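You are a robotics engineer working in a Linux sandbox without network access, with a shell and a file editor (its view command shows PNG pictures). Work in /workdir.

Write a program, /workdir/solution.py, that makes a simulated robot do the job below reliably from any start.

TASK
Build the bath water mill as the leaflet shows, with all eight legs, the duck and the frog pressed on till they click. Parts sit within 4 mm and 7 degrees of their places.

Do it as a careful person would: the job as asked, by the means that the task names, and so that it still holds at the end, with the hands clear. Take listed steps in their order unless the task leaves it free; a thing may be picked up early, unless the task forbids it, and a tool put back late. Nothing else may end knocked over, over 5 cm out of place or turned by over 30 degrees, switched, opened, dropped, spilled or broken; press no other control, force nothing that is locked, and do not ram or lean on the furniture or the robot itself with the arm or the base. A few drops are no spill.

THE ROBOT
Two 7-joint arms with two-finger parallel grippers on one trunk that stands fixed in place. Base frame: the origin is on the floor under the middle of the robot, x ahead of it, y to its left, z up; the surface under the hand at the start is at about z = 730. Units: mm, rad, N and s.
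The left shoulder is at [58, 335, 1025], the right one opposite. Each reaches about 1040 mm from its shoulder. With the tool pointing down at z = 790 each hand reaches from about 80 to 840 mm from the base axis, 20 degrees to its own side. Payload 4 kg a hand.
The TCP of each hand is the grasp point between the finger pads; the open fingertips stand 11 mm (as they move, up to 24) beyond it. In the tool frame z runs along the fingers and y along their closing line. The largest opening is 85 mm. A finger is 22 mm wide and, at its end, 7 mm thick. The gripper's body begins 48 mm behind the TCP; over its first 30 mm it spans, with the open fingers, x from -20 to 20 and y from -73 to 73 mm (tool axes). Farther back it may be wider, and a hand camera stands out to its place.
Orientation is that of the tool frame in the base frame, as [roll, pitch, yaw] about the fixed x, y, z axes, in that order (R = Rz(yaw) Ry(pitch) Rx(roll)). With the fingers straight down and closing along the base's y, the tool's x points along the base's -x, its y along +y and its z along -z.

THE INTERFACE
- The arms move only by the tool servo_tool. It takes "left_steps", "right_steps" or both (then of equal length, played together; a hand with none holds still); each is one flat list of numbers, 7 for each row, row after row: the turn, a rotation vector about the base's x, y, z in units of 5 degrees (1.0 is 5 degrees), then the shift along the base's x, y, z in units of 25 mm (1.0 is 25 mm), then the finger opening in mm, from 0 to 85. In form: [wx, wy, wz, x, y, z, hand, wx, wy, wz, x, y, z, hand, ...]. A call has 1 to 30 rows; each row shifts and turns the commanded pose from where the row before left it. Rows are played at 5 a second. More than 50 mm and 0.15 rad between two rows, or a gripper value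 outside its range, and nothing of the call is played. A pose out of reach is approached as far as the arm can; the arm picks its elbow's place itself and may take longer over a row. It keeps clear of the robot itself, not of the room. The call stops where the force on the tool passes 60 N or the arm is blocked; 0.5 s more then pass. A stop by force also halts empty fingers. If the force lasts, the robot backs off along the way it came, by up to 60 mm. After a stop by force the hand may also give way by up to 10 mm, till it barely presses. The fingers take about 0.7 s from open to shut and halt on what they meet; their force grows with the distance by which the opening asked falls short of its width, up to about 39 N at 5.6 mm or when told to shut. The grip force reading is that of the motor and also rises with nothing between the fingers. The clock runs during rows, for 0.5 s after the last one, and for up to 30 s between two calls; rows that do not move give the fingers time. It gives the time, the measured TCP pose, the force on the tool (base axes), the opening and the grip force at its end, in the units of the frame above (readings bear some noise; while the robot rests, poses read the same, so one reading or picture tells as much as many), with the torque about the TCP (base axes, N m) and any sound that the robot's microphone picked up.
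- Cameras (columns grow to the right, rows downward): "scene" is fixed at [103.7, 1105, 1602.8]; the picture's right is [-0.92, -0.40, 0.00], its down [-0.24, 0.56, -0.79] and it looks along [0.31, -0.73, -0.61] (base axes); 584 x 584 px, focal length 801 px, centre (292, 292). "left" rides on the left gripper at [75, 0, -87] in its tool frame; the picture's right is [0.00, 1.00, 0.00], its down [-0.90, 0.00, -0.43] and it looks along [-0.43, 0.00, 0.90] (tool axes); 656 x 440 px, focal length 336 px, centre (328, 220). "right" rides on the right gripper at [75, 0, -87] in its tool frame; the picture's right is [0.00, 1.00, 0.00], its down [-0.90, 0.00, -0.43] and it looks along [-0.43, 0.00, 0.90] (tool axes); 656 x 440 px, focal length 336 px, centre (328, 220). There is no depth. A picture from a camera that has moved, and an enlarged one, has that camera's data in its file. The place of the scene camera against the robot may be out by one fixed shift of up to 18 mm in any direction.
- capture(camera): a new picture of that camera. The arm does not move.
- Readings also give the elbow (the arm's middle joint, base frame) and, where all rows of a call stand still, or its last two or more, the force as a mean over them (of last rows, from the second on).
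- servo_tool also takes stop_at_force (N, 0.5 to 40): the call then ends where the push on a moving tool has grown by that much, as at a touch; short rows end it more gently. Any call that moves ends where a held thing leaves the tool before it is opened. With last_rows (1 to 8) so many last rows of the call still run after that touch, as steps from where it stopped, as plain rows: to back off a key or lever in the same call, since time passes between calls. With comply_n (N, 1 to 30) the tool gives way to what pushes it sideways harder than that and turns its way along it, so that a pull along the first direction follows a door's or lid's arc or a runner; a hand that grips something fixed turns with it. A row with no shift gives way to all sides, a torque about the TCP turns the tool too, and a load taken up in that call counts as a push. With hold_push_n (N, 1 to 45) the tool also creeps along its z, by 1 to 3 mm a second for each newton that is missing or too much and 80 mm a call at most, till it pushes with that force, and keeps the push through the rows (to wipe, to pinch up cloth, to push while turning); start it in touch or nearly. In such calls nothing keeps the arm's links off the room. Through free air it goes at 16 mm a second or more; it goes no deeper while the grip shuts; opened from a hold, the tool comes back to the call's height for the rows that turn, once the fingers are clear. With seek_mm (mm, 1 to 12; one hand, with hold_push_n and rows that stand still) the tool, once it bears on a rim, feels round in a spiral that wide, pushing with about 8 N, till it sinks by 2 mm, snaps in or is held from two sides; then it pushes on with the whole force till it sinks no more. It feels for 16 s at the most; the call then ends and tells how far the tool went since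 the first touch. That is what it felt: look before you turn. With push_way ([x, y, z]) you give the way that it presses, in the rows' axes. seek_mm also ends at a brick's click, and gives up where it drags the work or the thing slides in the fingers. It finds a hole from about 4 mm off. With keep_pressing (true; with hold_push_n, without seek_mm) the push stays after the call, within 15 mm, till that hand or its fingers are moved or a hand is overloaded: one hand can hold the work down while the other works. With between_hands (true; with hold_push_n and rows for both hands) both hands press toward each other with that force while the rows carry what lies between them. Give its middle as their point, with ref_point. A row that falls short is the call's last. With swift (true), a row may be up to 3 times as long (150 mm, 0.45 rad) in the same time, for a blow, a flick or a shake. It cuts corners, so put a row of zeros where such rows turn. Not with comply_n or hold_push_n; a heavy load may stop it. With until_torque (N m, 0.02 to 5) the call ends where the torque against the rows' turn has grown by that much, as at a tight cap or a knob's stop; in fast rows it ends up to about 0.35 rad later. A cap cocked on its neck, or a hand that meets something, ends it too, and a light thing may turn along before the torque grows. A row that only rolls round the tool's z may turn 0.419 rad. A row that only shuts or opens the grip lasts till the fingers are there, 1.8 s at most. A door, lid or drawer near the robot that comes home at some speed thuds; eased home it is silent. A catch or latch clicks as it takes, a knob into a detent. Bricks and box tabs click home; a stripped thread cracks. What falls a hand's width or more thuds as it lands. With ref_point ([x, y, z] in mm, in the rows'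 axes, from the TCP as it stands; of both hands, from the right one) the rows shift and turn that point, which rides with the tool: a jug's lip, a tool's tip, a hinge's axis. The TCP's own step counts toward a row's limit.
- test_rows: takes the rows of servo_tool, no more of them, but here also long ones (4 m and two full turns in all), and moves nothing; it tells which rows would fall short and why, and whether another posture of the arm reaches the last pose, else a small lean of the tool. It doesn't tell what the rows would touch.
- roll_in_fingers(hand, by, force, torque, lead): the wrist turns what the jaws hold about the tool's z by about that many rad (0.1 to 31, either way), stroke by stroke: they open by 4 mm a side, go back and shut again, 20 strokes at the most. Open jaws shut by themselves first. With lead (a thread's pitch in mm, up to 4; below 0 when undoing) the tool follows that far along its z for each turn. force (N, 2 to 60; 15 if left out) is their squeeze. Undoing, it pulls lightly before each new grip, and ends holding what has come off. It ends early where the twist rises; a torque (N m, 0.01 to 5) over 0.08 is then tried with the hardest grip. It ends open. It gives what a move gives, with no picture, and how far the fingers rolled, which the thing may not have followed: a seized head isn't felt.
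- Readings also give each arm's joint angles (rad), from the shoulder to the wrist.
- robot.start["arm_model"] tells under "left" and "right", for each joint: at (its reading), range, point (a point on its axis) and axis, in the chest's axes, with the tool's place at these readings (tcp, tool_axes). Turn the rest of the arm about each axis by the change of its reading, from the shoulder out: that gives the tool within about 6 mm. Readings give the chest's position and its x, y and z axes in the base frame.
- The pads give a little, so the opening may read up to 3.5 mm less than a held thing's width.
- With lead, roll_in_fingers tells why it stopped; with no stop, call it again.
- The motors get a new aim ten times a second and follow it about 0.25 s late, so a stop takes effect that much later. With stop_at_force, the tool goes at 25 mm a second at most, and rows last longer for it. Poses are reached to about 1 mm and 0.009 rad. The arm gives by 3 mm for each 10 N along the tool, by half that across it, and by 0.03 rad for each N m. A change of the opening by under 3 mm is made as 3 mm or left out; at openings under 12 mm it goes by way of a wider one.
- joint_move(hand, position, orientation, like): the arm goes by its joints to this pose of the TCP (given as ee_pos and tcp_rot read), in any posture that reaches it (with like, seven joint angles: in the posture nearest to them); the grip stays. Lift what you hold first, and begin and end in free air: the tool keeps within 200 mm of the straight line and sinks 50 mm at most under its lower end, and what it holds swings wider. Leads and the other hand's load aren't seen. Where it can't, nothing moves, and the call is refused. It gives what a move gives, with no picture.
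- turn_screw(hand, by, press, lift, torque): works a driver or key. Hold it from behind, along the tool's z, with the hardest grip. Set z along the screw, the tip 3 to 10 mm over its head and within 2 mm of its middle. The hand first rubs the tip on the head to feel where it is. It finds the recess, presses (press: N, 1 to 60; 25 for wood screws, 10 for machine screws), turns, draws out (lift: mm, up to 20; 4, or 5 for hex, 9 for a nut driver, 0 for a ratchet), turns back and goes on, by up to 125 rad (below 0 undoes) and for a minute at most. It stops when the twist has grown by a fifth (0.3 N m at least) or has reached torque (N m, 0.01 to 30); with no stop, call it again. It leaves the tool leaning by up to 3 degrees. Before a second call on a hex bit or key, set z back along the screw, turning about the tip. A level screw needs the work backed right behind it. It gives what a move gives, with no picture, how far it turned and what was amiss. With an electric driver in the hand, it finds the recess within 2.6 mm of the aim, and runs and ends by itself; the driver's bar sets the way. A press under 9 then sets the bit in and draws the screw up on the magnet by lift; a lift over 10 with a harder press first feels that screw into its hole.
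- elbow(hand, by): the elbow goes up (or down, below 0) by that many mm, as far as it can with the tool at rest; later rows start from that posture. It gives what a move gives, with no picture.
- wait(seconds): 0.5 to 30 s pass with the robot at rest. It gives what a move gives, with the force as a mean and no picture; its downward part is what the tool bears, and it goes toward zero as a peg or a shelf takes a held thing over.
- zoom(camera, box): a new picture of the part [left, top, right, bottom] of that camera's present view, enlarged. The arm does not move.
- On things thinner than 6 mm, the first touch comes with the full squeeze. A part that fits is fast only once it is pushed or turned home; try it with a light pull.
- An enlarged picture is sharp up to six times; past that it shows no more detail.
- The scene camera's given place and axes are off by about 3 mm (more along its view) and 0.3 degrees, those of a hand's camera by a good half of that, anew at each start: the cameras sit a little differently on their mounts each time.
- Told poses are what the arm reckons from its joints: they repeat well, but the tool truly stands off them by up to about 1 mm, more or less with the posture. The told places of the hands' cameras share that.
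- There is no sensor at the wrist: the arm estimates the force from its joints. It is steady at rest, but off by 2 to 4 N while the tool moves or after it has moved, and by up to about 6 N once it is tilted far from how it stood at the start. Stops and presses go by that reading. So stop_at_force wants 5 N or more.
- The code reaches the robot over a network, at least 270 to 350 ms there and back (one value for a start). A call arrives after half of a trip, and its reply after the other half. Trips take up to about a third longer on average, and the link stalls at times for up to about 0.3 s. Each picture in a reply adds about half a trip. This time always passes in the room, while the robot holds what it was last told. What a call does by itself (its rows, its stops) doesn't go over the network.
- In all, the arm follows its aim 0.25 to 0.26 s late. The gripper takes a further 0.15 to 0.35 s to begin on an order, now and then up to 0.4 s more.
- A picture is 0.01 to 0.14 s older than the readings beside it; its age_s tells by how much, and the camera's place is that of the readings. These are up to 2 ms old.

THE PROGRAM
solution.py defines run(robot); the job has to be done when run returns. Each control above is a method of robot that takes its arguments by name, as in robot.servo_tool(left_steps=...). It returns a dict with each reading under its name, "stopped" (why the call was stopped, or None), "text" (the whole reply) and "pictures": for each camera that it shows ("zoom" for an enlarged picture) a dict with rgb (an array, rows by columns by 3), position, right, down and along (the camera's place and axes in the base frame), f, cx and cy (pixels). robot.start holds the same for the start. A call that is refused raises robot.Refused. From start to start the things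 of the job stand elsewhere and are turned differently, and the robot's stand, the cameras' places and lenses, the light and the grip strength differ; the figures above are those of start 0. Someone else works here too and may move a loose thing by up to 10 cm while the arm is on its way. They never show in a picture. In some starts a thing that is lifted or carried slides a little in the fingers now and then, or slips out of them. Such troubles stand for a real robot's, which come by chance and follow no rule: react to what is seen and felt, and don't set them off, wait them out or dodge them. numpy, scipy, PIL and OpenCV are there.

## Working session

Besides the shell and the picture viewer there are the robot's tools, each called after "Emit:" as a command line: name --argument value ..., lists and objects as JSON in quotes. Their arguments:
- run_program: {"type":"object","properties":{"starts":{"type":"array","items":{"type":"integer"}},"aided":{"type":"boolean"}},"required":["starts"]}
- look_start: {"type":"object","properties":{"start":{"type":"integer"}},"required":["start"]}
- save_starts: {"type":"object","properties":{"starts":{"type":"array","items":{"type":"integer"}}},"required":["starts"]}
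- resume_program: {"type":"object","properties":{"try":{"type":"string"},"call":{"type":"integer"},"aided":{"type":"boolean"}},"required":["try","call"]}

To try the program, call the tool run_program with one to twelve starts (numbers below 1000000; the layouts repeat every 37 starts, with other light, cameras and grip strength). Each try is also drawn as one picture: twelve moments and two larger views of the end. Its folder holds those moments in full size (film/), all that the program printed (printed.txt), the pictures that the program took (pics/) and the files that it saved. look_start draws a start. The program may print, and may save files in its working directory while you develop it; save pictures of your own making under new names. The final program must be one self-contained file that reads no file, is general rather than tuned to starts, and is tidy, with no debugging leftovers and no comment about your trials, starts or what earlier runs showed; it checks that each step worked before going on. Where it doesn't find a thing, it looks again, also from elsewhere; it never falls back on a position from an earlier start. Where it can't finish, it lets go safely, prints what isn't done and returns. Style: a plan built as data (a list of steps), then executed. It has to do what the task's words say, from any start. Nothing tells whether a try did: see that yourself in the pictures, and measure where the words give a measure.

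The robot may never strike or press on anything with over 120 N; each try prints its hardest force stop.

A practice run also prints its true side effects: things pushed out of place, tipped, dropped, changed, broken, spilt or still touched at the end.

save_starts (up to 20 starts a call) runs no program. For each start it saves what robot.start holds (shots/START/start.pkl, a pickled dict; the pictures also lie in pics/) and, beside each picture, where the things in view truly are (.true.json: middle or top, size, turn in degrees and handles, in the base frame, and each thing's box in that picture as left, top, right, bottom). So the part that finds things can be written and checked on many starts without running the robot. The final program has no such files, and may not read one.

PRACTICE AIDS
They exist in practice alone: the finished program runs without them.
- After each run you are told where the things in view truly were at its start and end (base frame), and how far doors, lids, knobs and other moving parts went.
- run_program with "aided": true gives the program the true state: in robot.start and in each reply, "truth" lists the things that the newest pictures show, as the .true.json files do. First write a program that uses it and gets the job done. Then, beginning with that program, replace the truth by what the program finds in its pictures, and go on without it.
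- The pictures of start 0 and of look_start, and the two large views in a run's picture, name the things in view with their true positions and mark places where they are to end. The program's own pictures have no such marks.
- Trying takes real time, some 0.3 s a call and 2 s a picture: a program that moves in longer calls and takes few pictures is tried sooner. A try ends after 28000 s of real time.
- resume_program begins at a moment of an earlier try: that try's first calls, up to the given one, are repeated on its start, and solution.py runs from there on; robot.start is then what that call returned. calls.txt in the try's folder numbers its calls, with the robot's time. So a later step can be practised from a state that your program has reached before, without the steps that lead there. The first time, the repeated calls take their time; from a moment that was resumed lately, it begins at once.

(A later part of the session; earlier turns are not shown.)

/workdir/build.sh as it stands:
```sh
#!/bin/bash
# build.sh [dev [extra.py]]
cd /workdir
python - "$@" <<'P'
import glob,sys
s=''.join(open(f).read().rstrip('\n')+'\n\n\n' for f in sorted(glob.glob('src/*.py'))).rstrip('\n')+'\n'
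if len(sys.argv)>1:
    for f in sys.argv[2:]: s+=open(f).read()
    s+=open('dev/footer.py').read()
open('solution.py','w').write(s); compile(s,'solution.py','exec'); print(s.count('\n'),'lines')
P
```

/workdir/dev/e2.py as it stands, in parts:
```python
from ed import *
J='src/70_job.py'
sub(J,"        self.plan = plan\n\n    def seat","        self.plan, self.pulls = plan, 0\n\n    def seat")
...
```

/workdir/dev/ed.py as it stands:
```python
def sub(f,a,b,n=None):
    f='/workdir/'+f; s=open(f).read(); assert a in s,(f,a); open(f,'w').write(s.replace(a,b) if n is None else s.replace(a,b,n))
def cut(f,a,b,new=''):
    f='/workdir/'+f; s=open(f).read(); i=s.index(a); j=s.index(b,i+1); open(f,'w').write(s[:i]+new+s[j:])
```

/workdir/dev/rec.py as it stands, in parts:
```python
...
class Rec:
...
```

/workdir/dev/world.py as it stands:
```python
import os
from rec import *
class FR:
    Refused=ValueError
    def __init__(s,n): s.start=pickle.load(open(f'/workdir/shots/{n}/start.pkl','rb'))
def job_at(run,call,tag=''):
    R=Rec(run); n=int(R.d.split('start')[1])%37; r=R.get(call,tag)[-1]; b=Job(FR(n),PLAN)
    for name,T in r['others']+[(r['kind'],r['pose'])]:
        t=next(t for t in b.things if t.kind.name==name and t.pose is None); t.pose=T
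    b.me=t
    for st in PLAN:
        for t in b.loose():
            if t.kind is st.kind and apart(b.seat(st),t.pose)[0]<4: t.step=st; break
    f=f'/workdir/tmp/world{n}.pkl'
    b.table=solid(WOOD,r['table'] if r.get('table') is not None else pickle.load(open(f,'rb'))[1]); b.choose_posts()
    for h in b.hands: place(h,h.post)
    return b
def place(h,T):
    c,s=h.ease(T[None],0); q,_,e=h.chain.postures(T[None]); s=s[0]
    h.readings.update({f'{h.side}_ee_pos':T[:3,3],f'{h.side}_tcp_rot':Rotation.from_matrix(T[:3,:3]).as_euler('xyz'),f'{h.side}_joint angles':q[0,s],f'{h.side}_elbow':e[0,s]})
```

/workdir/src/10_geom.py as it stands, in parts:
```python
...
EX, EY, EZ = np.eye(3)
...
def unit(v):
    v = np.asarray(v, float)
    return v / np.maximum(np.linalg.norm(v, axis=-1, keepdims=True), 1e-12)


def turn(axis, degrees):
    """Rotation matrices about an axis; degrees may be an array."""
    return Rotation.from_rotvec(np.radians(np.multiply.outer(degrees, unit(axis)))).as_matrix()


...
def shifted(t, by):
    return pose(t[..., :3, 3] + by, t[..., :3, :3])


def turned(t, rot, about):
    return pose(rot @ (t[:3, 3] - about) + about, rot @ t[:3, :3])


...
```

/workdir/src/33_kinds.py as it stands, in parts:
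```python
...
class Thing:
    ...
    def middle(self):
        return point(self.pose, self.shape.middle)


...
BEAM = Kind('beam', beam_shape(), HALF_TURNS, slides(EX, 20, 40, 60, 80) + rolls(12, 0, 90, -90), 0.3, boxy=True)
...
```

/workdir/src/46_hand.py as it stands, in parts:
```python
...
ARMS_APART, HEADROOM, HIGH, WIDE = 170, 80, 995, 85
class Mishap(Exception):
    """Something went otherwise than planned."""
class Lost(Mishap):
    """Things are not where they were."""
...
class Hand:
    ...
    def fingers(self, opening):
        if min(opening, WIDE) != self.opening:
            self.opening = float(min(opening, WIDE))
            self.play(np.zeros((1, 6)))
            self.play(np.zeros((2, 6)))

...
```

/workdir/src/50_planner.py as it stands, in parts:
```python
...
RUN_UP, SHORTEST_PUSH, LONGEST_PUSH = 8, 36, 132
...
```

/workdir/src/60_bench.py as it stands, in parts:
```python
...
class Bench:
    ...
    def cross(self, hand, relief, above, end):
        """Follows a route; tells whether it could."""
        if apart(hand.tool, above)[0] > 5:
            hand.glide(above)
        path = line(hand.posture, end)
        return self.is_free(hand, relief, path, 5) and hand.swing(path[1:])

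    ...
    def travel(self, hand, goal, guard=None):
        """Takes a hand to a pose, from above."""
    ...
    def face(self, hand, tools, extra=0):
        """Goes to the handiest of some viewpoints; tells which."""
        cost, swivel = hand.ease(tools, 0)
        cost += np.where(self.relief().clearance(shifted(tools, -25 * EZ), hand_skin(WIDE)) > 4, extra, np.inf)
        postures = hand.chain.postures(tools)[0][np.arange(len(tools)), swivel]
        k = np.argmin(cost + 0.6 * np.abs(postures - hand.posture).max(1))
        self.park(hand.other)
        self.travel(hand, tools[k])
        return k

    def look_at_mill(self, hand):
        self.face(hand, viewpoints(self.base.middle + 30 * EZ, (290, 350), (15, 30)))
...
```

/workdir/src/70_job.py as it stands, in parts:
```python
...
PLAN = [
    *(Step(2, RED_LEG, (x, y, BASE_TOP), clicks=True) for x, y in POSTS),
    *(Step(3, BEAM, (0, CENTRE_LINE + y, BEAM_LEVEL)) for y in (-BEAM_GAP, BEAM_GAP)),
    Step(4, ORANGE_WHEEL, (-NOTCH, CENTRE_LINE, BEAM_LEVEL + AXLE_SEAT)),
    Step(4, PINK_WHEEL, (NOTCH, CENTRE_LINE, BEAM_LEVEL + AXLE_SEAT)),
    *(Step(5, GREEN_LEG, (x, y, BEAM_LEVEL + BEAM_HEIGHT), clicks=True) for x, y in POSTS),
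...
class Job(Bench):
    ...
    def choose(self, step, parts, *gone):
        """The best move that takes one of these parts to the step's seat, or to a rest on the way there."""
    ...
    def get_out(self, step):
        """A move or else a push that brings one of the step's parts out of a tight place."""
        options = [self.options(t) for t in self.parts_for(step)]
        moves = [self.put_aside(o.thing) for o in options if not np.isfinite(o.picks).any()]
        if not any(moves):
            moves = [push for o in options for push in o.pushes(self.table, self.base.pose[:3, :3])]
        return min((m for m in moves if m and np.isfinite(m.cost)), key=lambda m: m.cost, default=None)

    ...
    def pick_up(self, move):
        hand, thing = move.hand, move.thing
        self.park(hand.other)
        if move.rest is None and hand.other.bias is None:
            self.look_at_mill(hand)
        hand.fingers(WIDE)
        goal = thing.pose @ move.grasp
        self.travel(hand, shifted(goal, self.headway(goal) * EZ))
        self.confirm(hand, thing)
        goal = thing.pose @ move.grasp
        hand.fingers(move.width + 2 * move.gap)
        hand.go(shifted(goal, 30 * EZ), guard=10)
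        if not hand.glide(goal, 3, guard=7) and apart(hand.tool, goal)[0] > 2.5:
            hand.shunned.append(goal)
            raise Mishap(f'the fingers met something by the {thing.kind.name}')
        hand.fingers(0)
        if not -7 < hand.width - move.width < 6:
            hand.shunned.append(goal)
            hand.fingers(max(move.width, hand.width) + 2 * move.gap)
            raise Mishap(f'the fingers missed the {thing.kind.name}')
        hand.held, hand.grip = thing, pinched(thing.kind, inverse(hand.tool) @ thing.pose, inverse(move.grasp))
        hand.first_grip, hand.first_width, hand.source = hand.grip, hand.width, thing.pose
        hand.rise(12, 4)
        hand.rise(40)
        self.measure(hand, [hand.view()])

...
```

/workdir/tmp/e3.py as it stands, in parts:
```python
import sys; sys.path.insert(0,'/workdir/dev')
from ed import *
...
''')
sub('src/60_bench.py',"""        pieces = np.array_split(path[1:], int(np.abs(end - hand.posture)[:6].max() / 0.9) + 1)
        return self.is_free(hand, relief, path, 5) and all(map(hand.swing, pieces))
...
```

View /workdir/tmp/a.png

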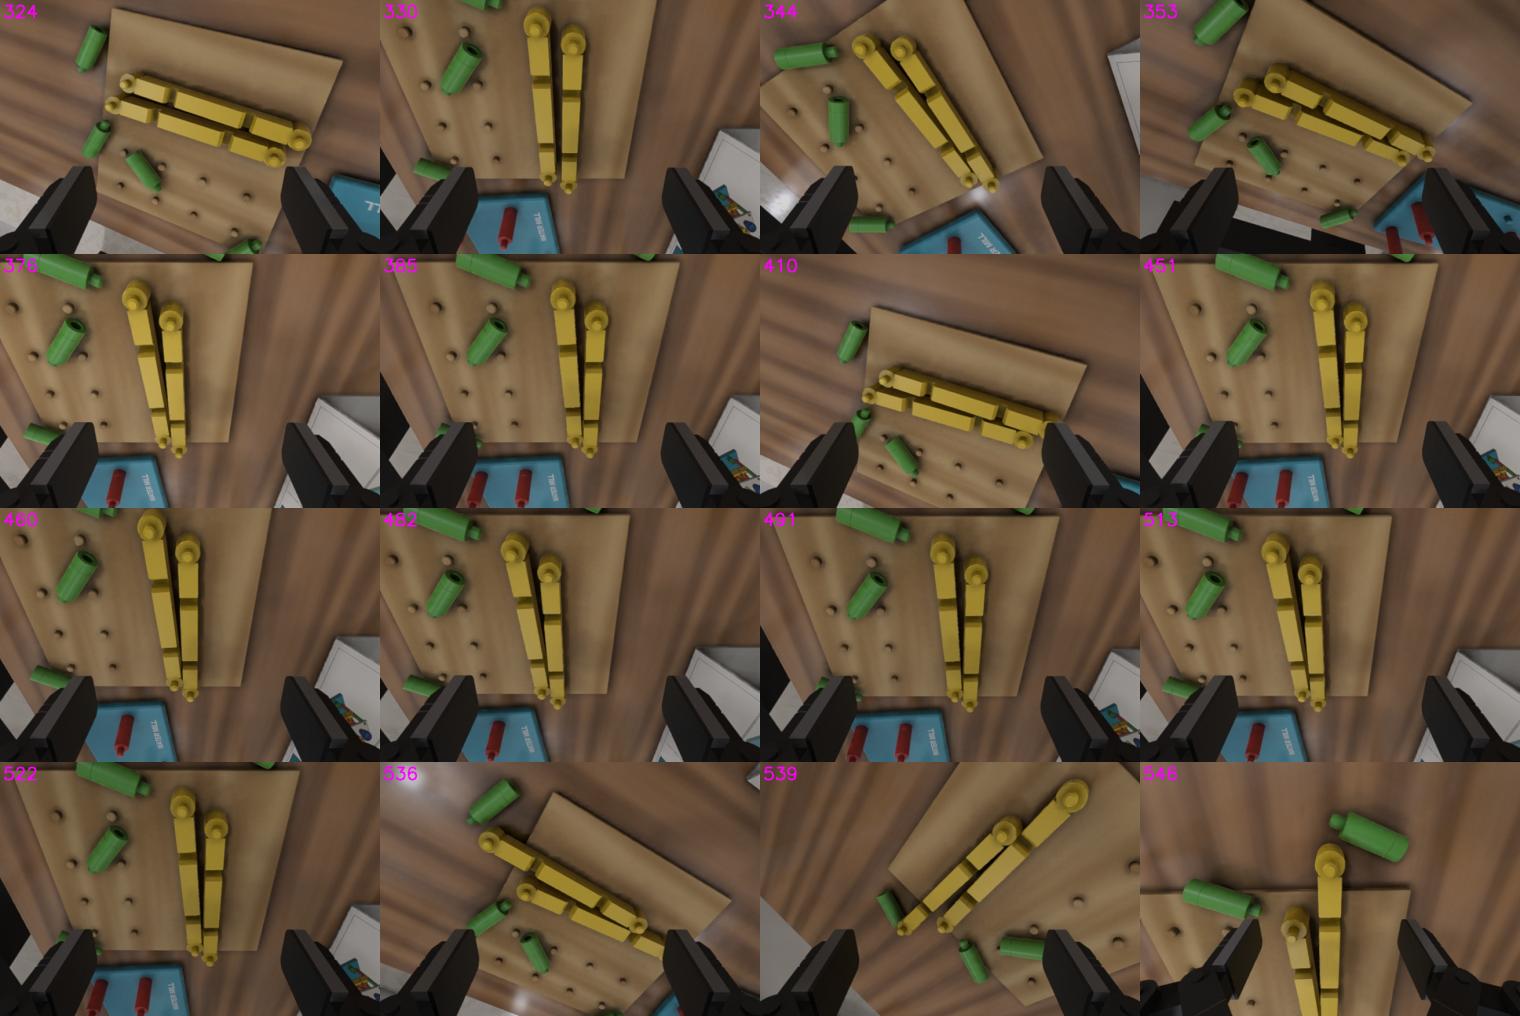

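```bash
cd /workdir && cat src/50_planner.py
```

```text
# ---------------------------------------------------------------- choosing grasps

Move = namedtuple('Move', 'cost hand thing grasp width gap rest')
Push = namedtuple('Push', 'cost hand thing start stroke')
RUN_UP, SHORTEST_PUSH, LONGEST_PUSH = 8, 36, 132
STEEPEST, TIGHTEST, REGRASP = 68, 1.4, 3.0
PICK_GAPS, RELEASE_GAP = (10, 7, 4.5, 2.5), 4


def grasp_costs(hands, relief, poses, twins, grasps, gaps=(RELEASE_GAP,), askew=12, bystanders=None):
    """What it costs each hand to hold a part at each pose by each grasp; the best twin and finger gap for that.

    bystanders: the relief of what must not get between the fingers.
    """
    tools = poses[:, None, None] @ (twins[:, None] @ grasps.pose)
    shape, tools = tools.shape[:3], tools.reshape(-1, 4, 4)
    tilt, roll = angle(tools[:, :3, 2], -EZ), np.abs(90 - angle(tools[:, :3, 1], EZ))
    cost, gap = np.full((len(hands), len(tools)), np.inf), np.zeros(len(tools))
    some = np.flatnonzero((tilt < STEEPEST) & (roll < askew))
    for part in np.array_split(some, len(some) // 1000 + 1):
        cost[:, part] = [hand.ease(tools[part])[0] + 0.7 * (tilt[part] / 45) ** 2 + roll[part] / 20 for hand in hands]
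    widths = np.broadcast_to(grasps.width, shape).ravel()
    for width in np.unique(widths):
        some = np.flatnonzero((widths == width) & np.isfinite(cost).any(0))
        fitting = [min(g, (WIDE - width) / 2) for g in gaps]
        room = np.array([relief.clearance(tools[some], hand_skin(width, g)) for g in fitting])
        if bystanders:
            room = np.minimum(room, [bystanders.clearance(tools[some], jaws_skin(width, g)) for g in fitting])
        best = room.max(0)
        cost[:, some] += np.where(best >= TIGHTEST, 1.5 * (ROOMY / np.maximum(best, TIGHTEST) - 1), np.inf)
        gap[some] = np.array(fitting)[room.argmax(0)]
    cost = cost.reshape(-1, *shape) + grasps.cost / 2
    return cost.min(2), cost.argmin(2), gap.reshape(shape)


def free_spots(relief, table, count):
    """Flat places on the table with much room round them, well away from its edge and from each other."""
    points = grid(np.arange(280, 760, 10), np.arange(-560, 561, 10), [TABLE])
    points[:, 2] = relief.height(points)
    points = points[(beyond(table.planes, points) < -55) & (points[:, 2] < TABLE + 10)]
    room = np.full(len(points), 110.0)
    for radius in range(100, 0, -5):
        step = relief.height(points[:, None] + lathe([(radius, 0)], sides=48)) - points[:, 2:]
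        room[(step.max(1) > (1.5 if radius < 35 else 10)) | ((step.min(1) < -1.5) & (radius < 35))] = radius
    worth, chosen = np.where(room >= 35, room - 0.12 * np.linalg.norm(points[:, :2] - (480, 0), axis=1), -np.inf), []
    while len(chosen) < count and np.isfinite(worth).any():
        chosen.append(points[worth.argmax()])
        worth[np.linalg.norm(points - chosen[-1], axis=1) < 110] = -np.inf
    return chosen


def rest_poses(kind, relief, table):
    """Poses in which a part can be left at free spots."""
    poses, axis = [], HANDLING[kind].axis
    for spot, rest in itertools.product(free_spots(relief, table, 6), HANDLING[kind].rests):
        alike = len(kind.twins) > 2 and abs(rest @ axis)[2] > 0.99
        for rot in turn(EZ, np.arange(0, 1 if alike else 360, 30)) @ rest:
            poses.append(pose(spot - np.r_[(rot @ kind.shape.middle)[:2], (kind.shape.corners @ rot[2]).min()], rot))
    poses = np.reshape(poses, (-1, 4, 4))
    body = Skin(kind.shape.skin, np.full(len(kind.shape.skin), 2))
    return poses[relief.clearance(shifted(poses, 5 * EZ), body) > 4]


class Options:
    """The ways to move one loose part: straight to a seat, to a rest from which it can get there, or by a push.

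    It takes the relief of the table both with the part and without it.
    """

    def __init__(self, hands, relief, without, thing, grasps):
        self.hands, self.thing, self.kind, self.relief, self.without = hands, thing, thing.kind, relief, without
        self.grasps, self.level = grasps, levelling(thing.kind, thing.pose)
        self.picks, self.twins, self.gaps = self.costs(relief, (thing.pose @ self.level)[None], PICK_GAPS, without)

    def costs(self, relief, poses, gaps=(RELEASE_GAP,), bystanders=None):
        askew = 28 if HANDLING[self.kind].axis is None else 12
        return grasp_costs(self.hands, relief, poses, self.kind.twins, self.grasps, gaps, askew, bystanders)

    def seating(self, seat):
        return np.where(self.grasps.firm, self.costs(self.without, (seat @ self.level)[None])[0], np.inf)

    def best(self, onward, rests=(None,)):
        """The cheapest move, given what it costs to go on with each hand, destination and grasp; or None."""
        total = self.picks + onward
        if not np.isfinite(total).any():
            return None
        hand, place, grasp = np.unravel_index(total.argmin(), total.shape)
        twin = self.twins[hand, 0, grasp]
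        tool = self.level @ self.kind.twins[twin] @ self.grasps.pose[grasp]
        return Move(total.min(), self.hands[hand], self.thing, tool, self.grasps.width[grasp],
                    self.gaps[0, twin, grasp], rests[place])

    def direct(self, seat):
        return self.best(self.seating(seat))

    def by_rest(self, table, seat=None):
        """A move to a rest; with a seat, to one from which at most three more moves lead there."""
        if not np.isfinite(self.picks).any():
            return None
        rests = rest_poses(self.kind, self.without, table)
        holding = self.costs(self.without, rests)[0]
        togo = np.where(rests[:, 2, 2] > 0.99, 0.0, 1.0)
        if seat is not None:
            togo = (holding + self.seating(seat)).min((0, 2))
            for _ in range(2):
                onward = (holding + togo[:, None]).min(1, keepdims=True, initial=np.inf)
                togo = np.minimum(togo, (holding + onward).min((0, 2)) + 2 * REGRASP)
        return self.best(holding + togo[:, None] + REGRASP, rests @ inverse(self.level))

    def plight(self, by):
        """How hemmed in and how hard to take the part would be if it were shifted so."""
        around = lathe([(self.thing.shape.reach * k + 20, 0) for k in (0.3, 0.8, 1.3)], self.thing.middle + by)
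        picks = self.costs(self.without, shifted(self.thing.pose @ self.level, by)[None])[0]
        return np.minimum(self.without.height(around) - TABLE, 50).mean() / 3 + min(picks.min(), 10)

    def pushes(self, table, axes):
        """Pushes with the shut fingertips that bring the part into the open; some run along the given axes."""
        own, middle, fingers = apply(self.thing.pose, self.thing.shape.skin), self.thing.middle, hand_skin(0)
        core = Skin(0.6 * (own - middle) + middle, np.ones(len(own)))
        azimuth, tilt, spin = grid(np.arange(0, 360, 30), (0, 20, 40, 55), np.arange(0, 360, 90)).T
        rots = axes @ turn(EZ, azimuth) @ turn(EY, tilt) @ turn(EZ, spin) @ DOWN
        tools = pose(middle - tip(0) * rots[:, :, 2], rots)
        tools = shifted(tools, np.outer(own[:, 2].min() + 6 - apply(tools, fingers.points)[..., 2].min(1), EZ))
        for way in axes[:, 0] @ turn(EZ, np.arange(0, 360, 15)):
            starts = shifted(tools, -(np.max((middle - own) @ way) + RUN_UP + 9) * way)
            room = self.relief.clearance(starts, fingers)
            for mm in range(12, LONGEST_PUSH + 1, 12):
                room = np.minimum(room, self.without.clearance(shifted(starts, mm * way), fingers))
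                free = self.without.clearance(pose([mm * way]), core)[0] > 0 and room.max() >= TIGHTEST
                if not free or beyond(table.planes, middle + mm * way) > -70:
                    break
                if mm >= SHORTEST_PUSH:
                    cost = np.where(room >= TIGHTEST, ROOMY / np.maximum(room, TIGHTEST), np.inf)
                    cost += self.plight((mm - RUN_UP) * way) + (tilt / 45) ** 2 + mm / 100
                    for hand in self.hands:
                        total = cost + hand.ease(starts)[0] + hand.ease(shifted(starts, mm * way))[0]
                        yield Push(total.min(), hand, self.thing, starts[total.argmin()], mm * way)
```

```bash
cd /workdir/dev && cat > ../tmp/p427.py <<'E'
import sys; sys.path.insert(0,'/workdir/dev')
from world import *
R=Rec('037_start205'); r=[r for r in R.r if r['kind']=='beam' and r['tag']=='confirm'][0]
b=job_at('037_start205',r['call'],'confirm')
A,B=sorted([t for t in b.things if t.kind is BEAM],key=lambda t:t.middle[0]); print(A.middle,B.middle)
st=[s for s in PLAN if s.kind is BEAM][0]
for off,rot in(((26,-15,0),0),((26,0,0),0),((-28,10,0),3),((30,-40,0),-4)):
    B.pose=turned(shifted(A.pose,off),turn(EZ,rot),A.middle+off); t=time.time()
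    m=b.choose(st,[A,B]); print(off,'direct',m and round(m.cost,1),end=' ')
    m=b.get_out(st); print(type(m).__name__,m and (round(m.cost,1),m.thing is A,m.hand.side,m.stroke.round(),m.start[:3,3].round()) if isinstance(m,Push) else m and m.cost,round(time.time()-t))
    if isinstance(m,Push):
        keep=m.thing.pose; m.thing.pose=shifted(keep,m.stroke-RUN_UP*unit(m.stroke)); n=b.choose(st,[A,B]); print('    then',n and round(n.cost,1)); m.thing.pose=keep
E
python ../tmp/p427.py
cat > ../tmp/e4.py <<'E'
import sys; sys.path.insert(0,'/workdir/dev')
from ed import *
sub('src/50_planner.py','''        for way in axes[:, 0] @ turn(EZ, np.arange(0, 360, 15)):
            starts = shifted(tools, -(np.max((middle - own) @ way) + RUN_UP + 9) * way)
''','''        lengthwise = np.linalg.svd((own - middle) * (1, 1, 0), full_matrices=False)[2][0]
        for way in [lengthwise, -lengthwise, *axes[:, 0] @ turn(EZ, np.arange(0, 360, 15))]:
            behind, aside = (middle - own) @ way, (middle - own) @ np.cross(EZ, way)
            if behind.max() > behind[np.abs(aside) < 8].max() + 12:
                continue  # the fingertips would only brush along its side
            starts = shifted(tools, -(behind.max() + RUN_UP + 9) * way)
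''')
sub('src/70_job.py',"raise Mishap(f'the fingers met something","raise Lost(f'the fingers met something")
sub('src/60_bench.py',"""        self.travel(hand, tools[k])
        return k
""","""        self.travel(hand, tools[k])
        hand.fingers(WIDE)
        return k
""")
sub('src/60_bench.py','"""Goes to the handiest of some viewpoints; tells which."""','"""Takes an empty hand to the handiest of some viewpoints; tells which."""')
E
python ../tmp/e4.py; python ../tmp/p427.py; grep -n "\.face(\|look_at_mill(\|\.inspect(" ../src/*.py
```

```text
[509.94 320.16 755.56] [574.5  319.77 755.88]
(26, -15, 0) direct None Push (np.float64(4.7), True, 'left', array([  7., -84.,   0.]), array([500., 442., 768.])) 7
    then 0.5
(26, 0, 0) direct None Push (np.float64(4.7), True, 'left', array([  6., -72.,   0.]), array([500., 442., 768.])) 6
    then 0.5
(-28, 10, 0) direct None Push (np.float64(4.4), True, 'left', array([-7., 84.,  0.]), array([525., 191., 769.])) 6
    then 0.5
(30, -40, 0) direct None Move 6.9006116149030365 8
[509.94 320.16 755.56] [574.5  319.77 755.88]
(26, -15, 0) direct None Push (np.float64(4.7), True, 'left', array([  7., -84.,   0.]), array([500., 442., 768.])) 7
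    then 0.5
(26, 0, 0) direct None Push (np.float64(4.7), True, 'left', array([  6., -72.,   0.]), array([500., 442., 768.])) 6
    then 0.5
(-28, 10, 0) direct None Push (np.float64(4.4), True, 'left', array([-7., 84.,  0.]), array([525., 191., 769.])) 5
    then 0.5
(30, -40, 0) direct None Move 6.9006116149030365 6
../src/60_bench.py:218:            k = self.face(hand, tools, cost)
../src/60_bench.py:269:    def look_at_mill(self, hand):
../src/60_bench.py:270:        self.face(hand, viewpoints(self.base.middle + 30 * EZ, (290, 350), (15, 30)))
../src/70_job.py:101:                self.inspect(thing)
../src/70_job.py:110:            self.inspect(thing)
../src/70_job.py:133:            self.inspect(unseen[0], move and move.hand)
../src/70_job.py:173:            self.look_at_mill(hand)
../src/70_job.py:212:        self.look_at_mill(self.hands[int(self.base.middle[1] < 0)])
```

```bash
cd /workdir/dev && cat > ../tmp/e5.py <<'E'
import sys; sys.path.insert(0,'/workdir/dev')
from ed import *
sub('src/50_planner.py','''            if behind.max() > behind[np.abs(aside) < 8].max() + 12:
                continue  # the fingertips would only brush along its side
''','''            glancing = abs(aside[behind > behind.max() - 1].mean()) * behind.max() / 400
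''')
sub('src/50_planner.py',"(tilt / 45) ** 2 + mm / 100","(tilt / 45) ** 2 + mm / 100 + glancing")
sub('src/50_planner.py','some run along the given axes."""','some run along it or the given axes."""')
E
python ../tmp/e5.py; python ../tmp/p427.py; cd ..; ./build.sh; awk 'length>120' solution.py; ./build.sh dev
```

```text
[509.94 320.16 755.56] [574.5  319.77 755.88]
(26, -15, 0) direct None Push (np.float64(5.0), False, 'left', array([  0., -84.,  -0.]), array([544., 429., 769.])) 8
    then 0.5
(26, 0, 0) direct None Push (np.float64(5.2), False, 'left', array([  0., -96.,  -0.]), array([544., 444., 769.])) 8
    then 0.5
(-28, 10, 0) direct None Push (np.float64(4.6), True, 'left', array([  0., -84.,  -0.]), array([510., 443., 768.])) 7
    then 0.5
(30, -40, 0) direct None Move 6.9006116149030365 7
2135 lines
2286 lines
```

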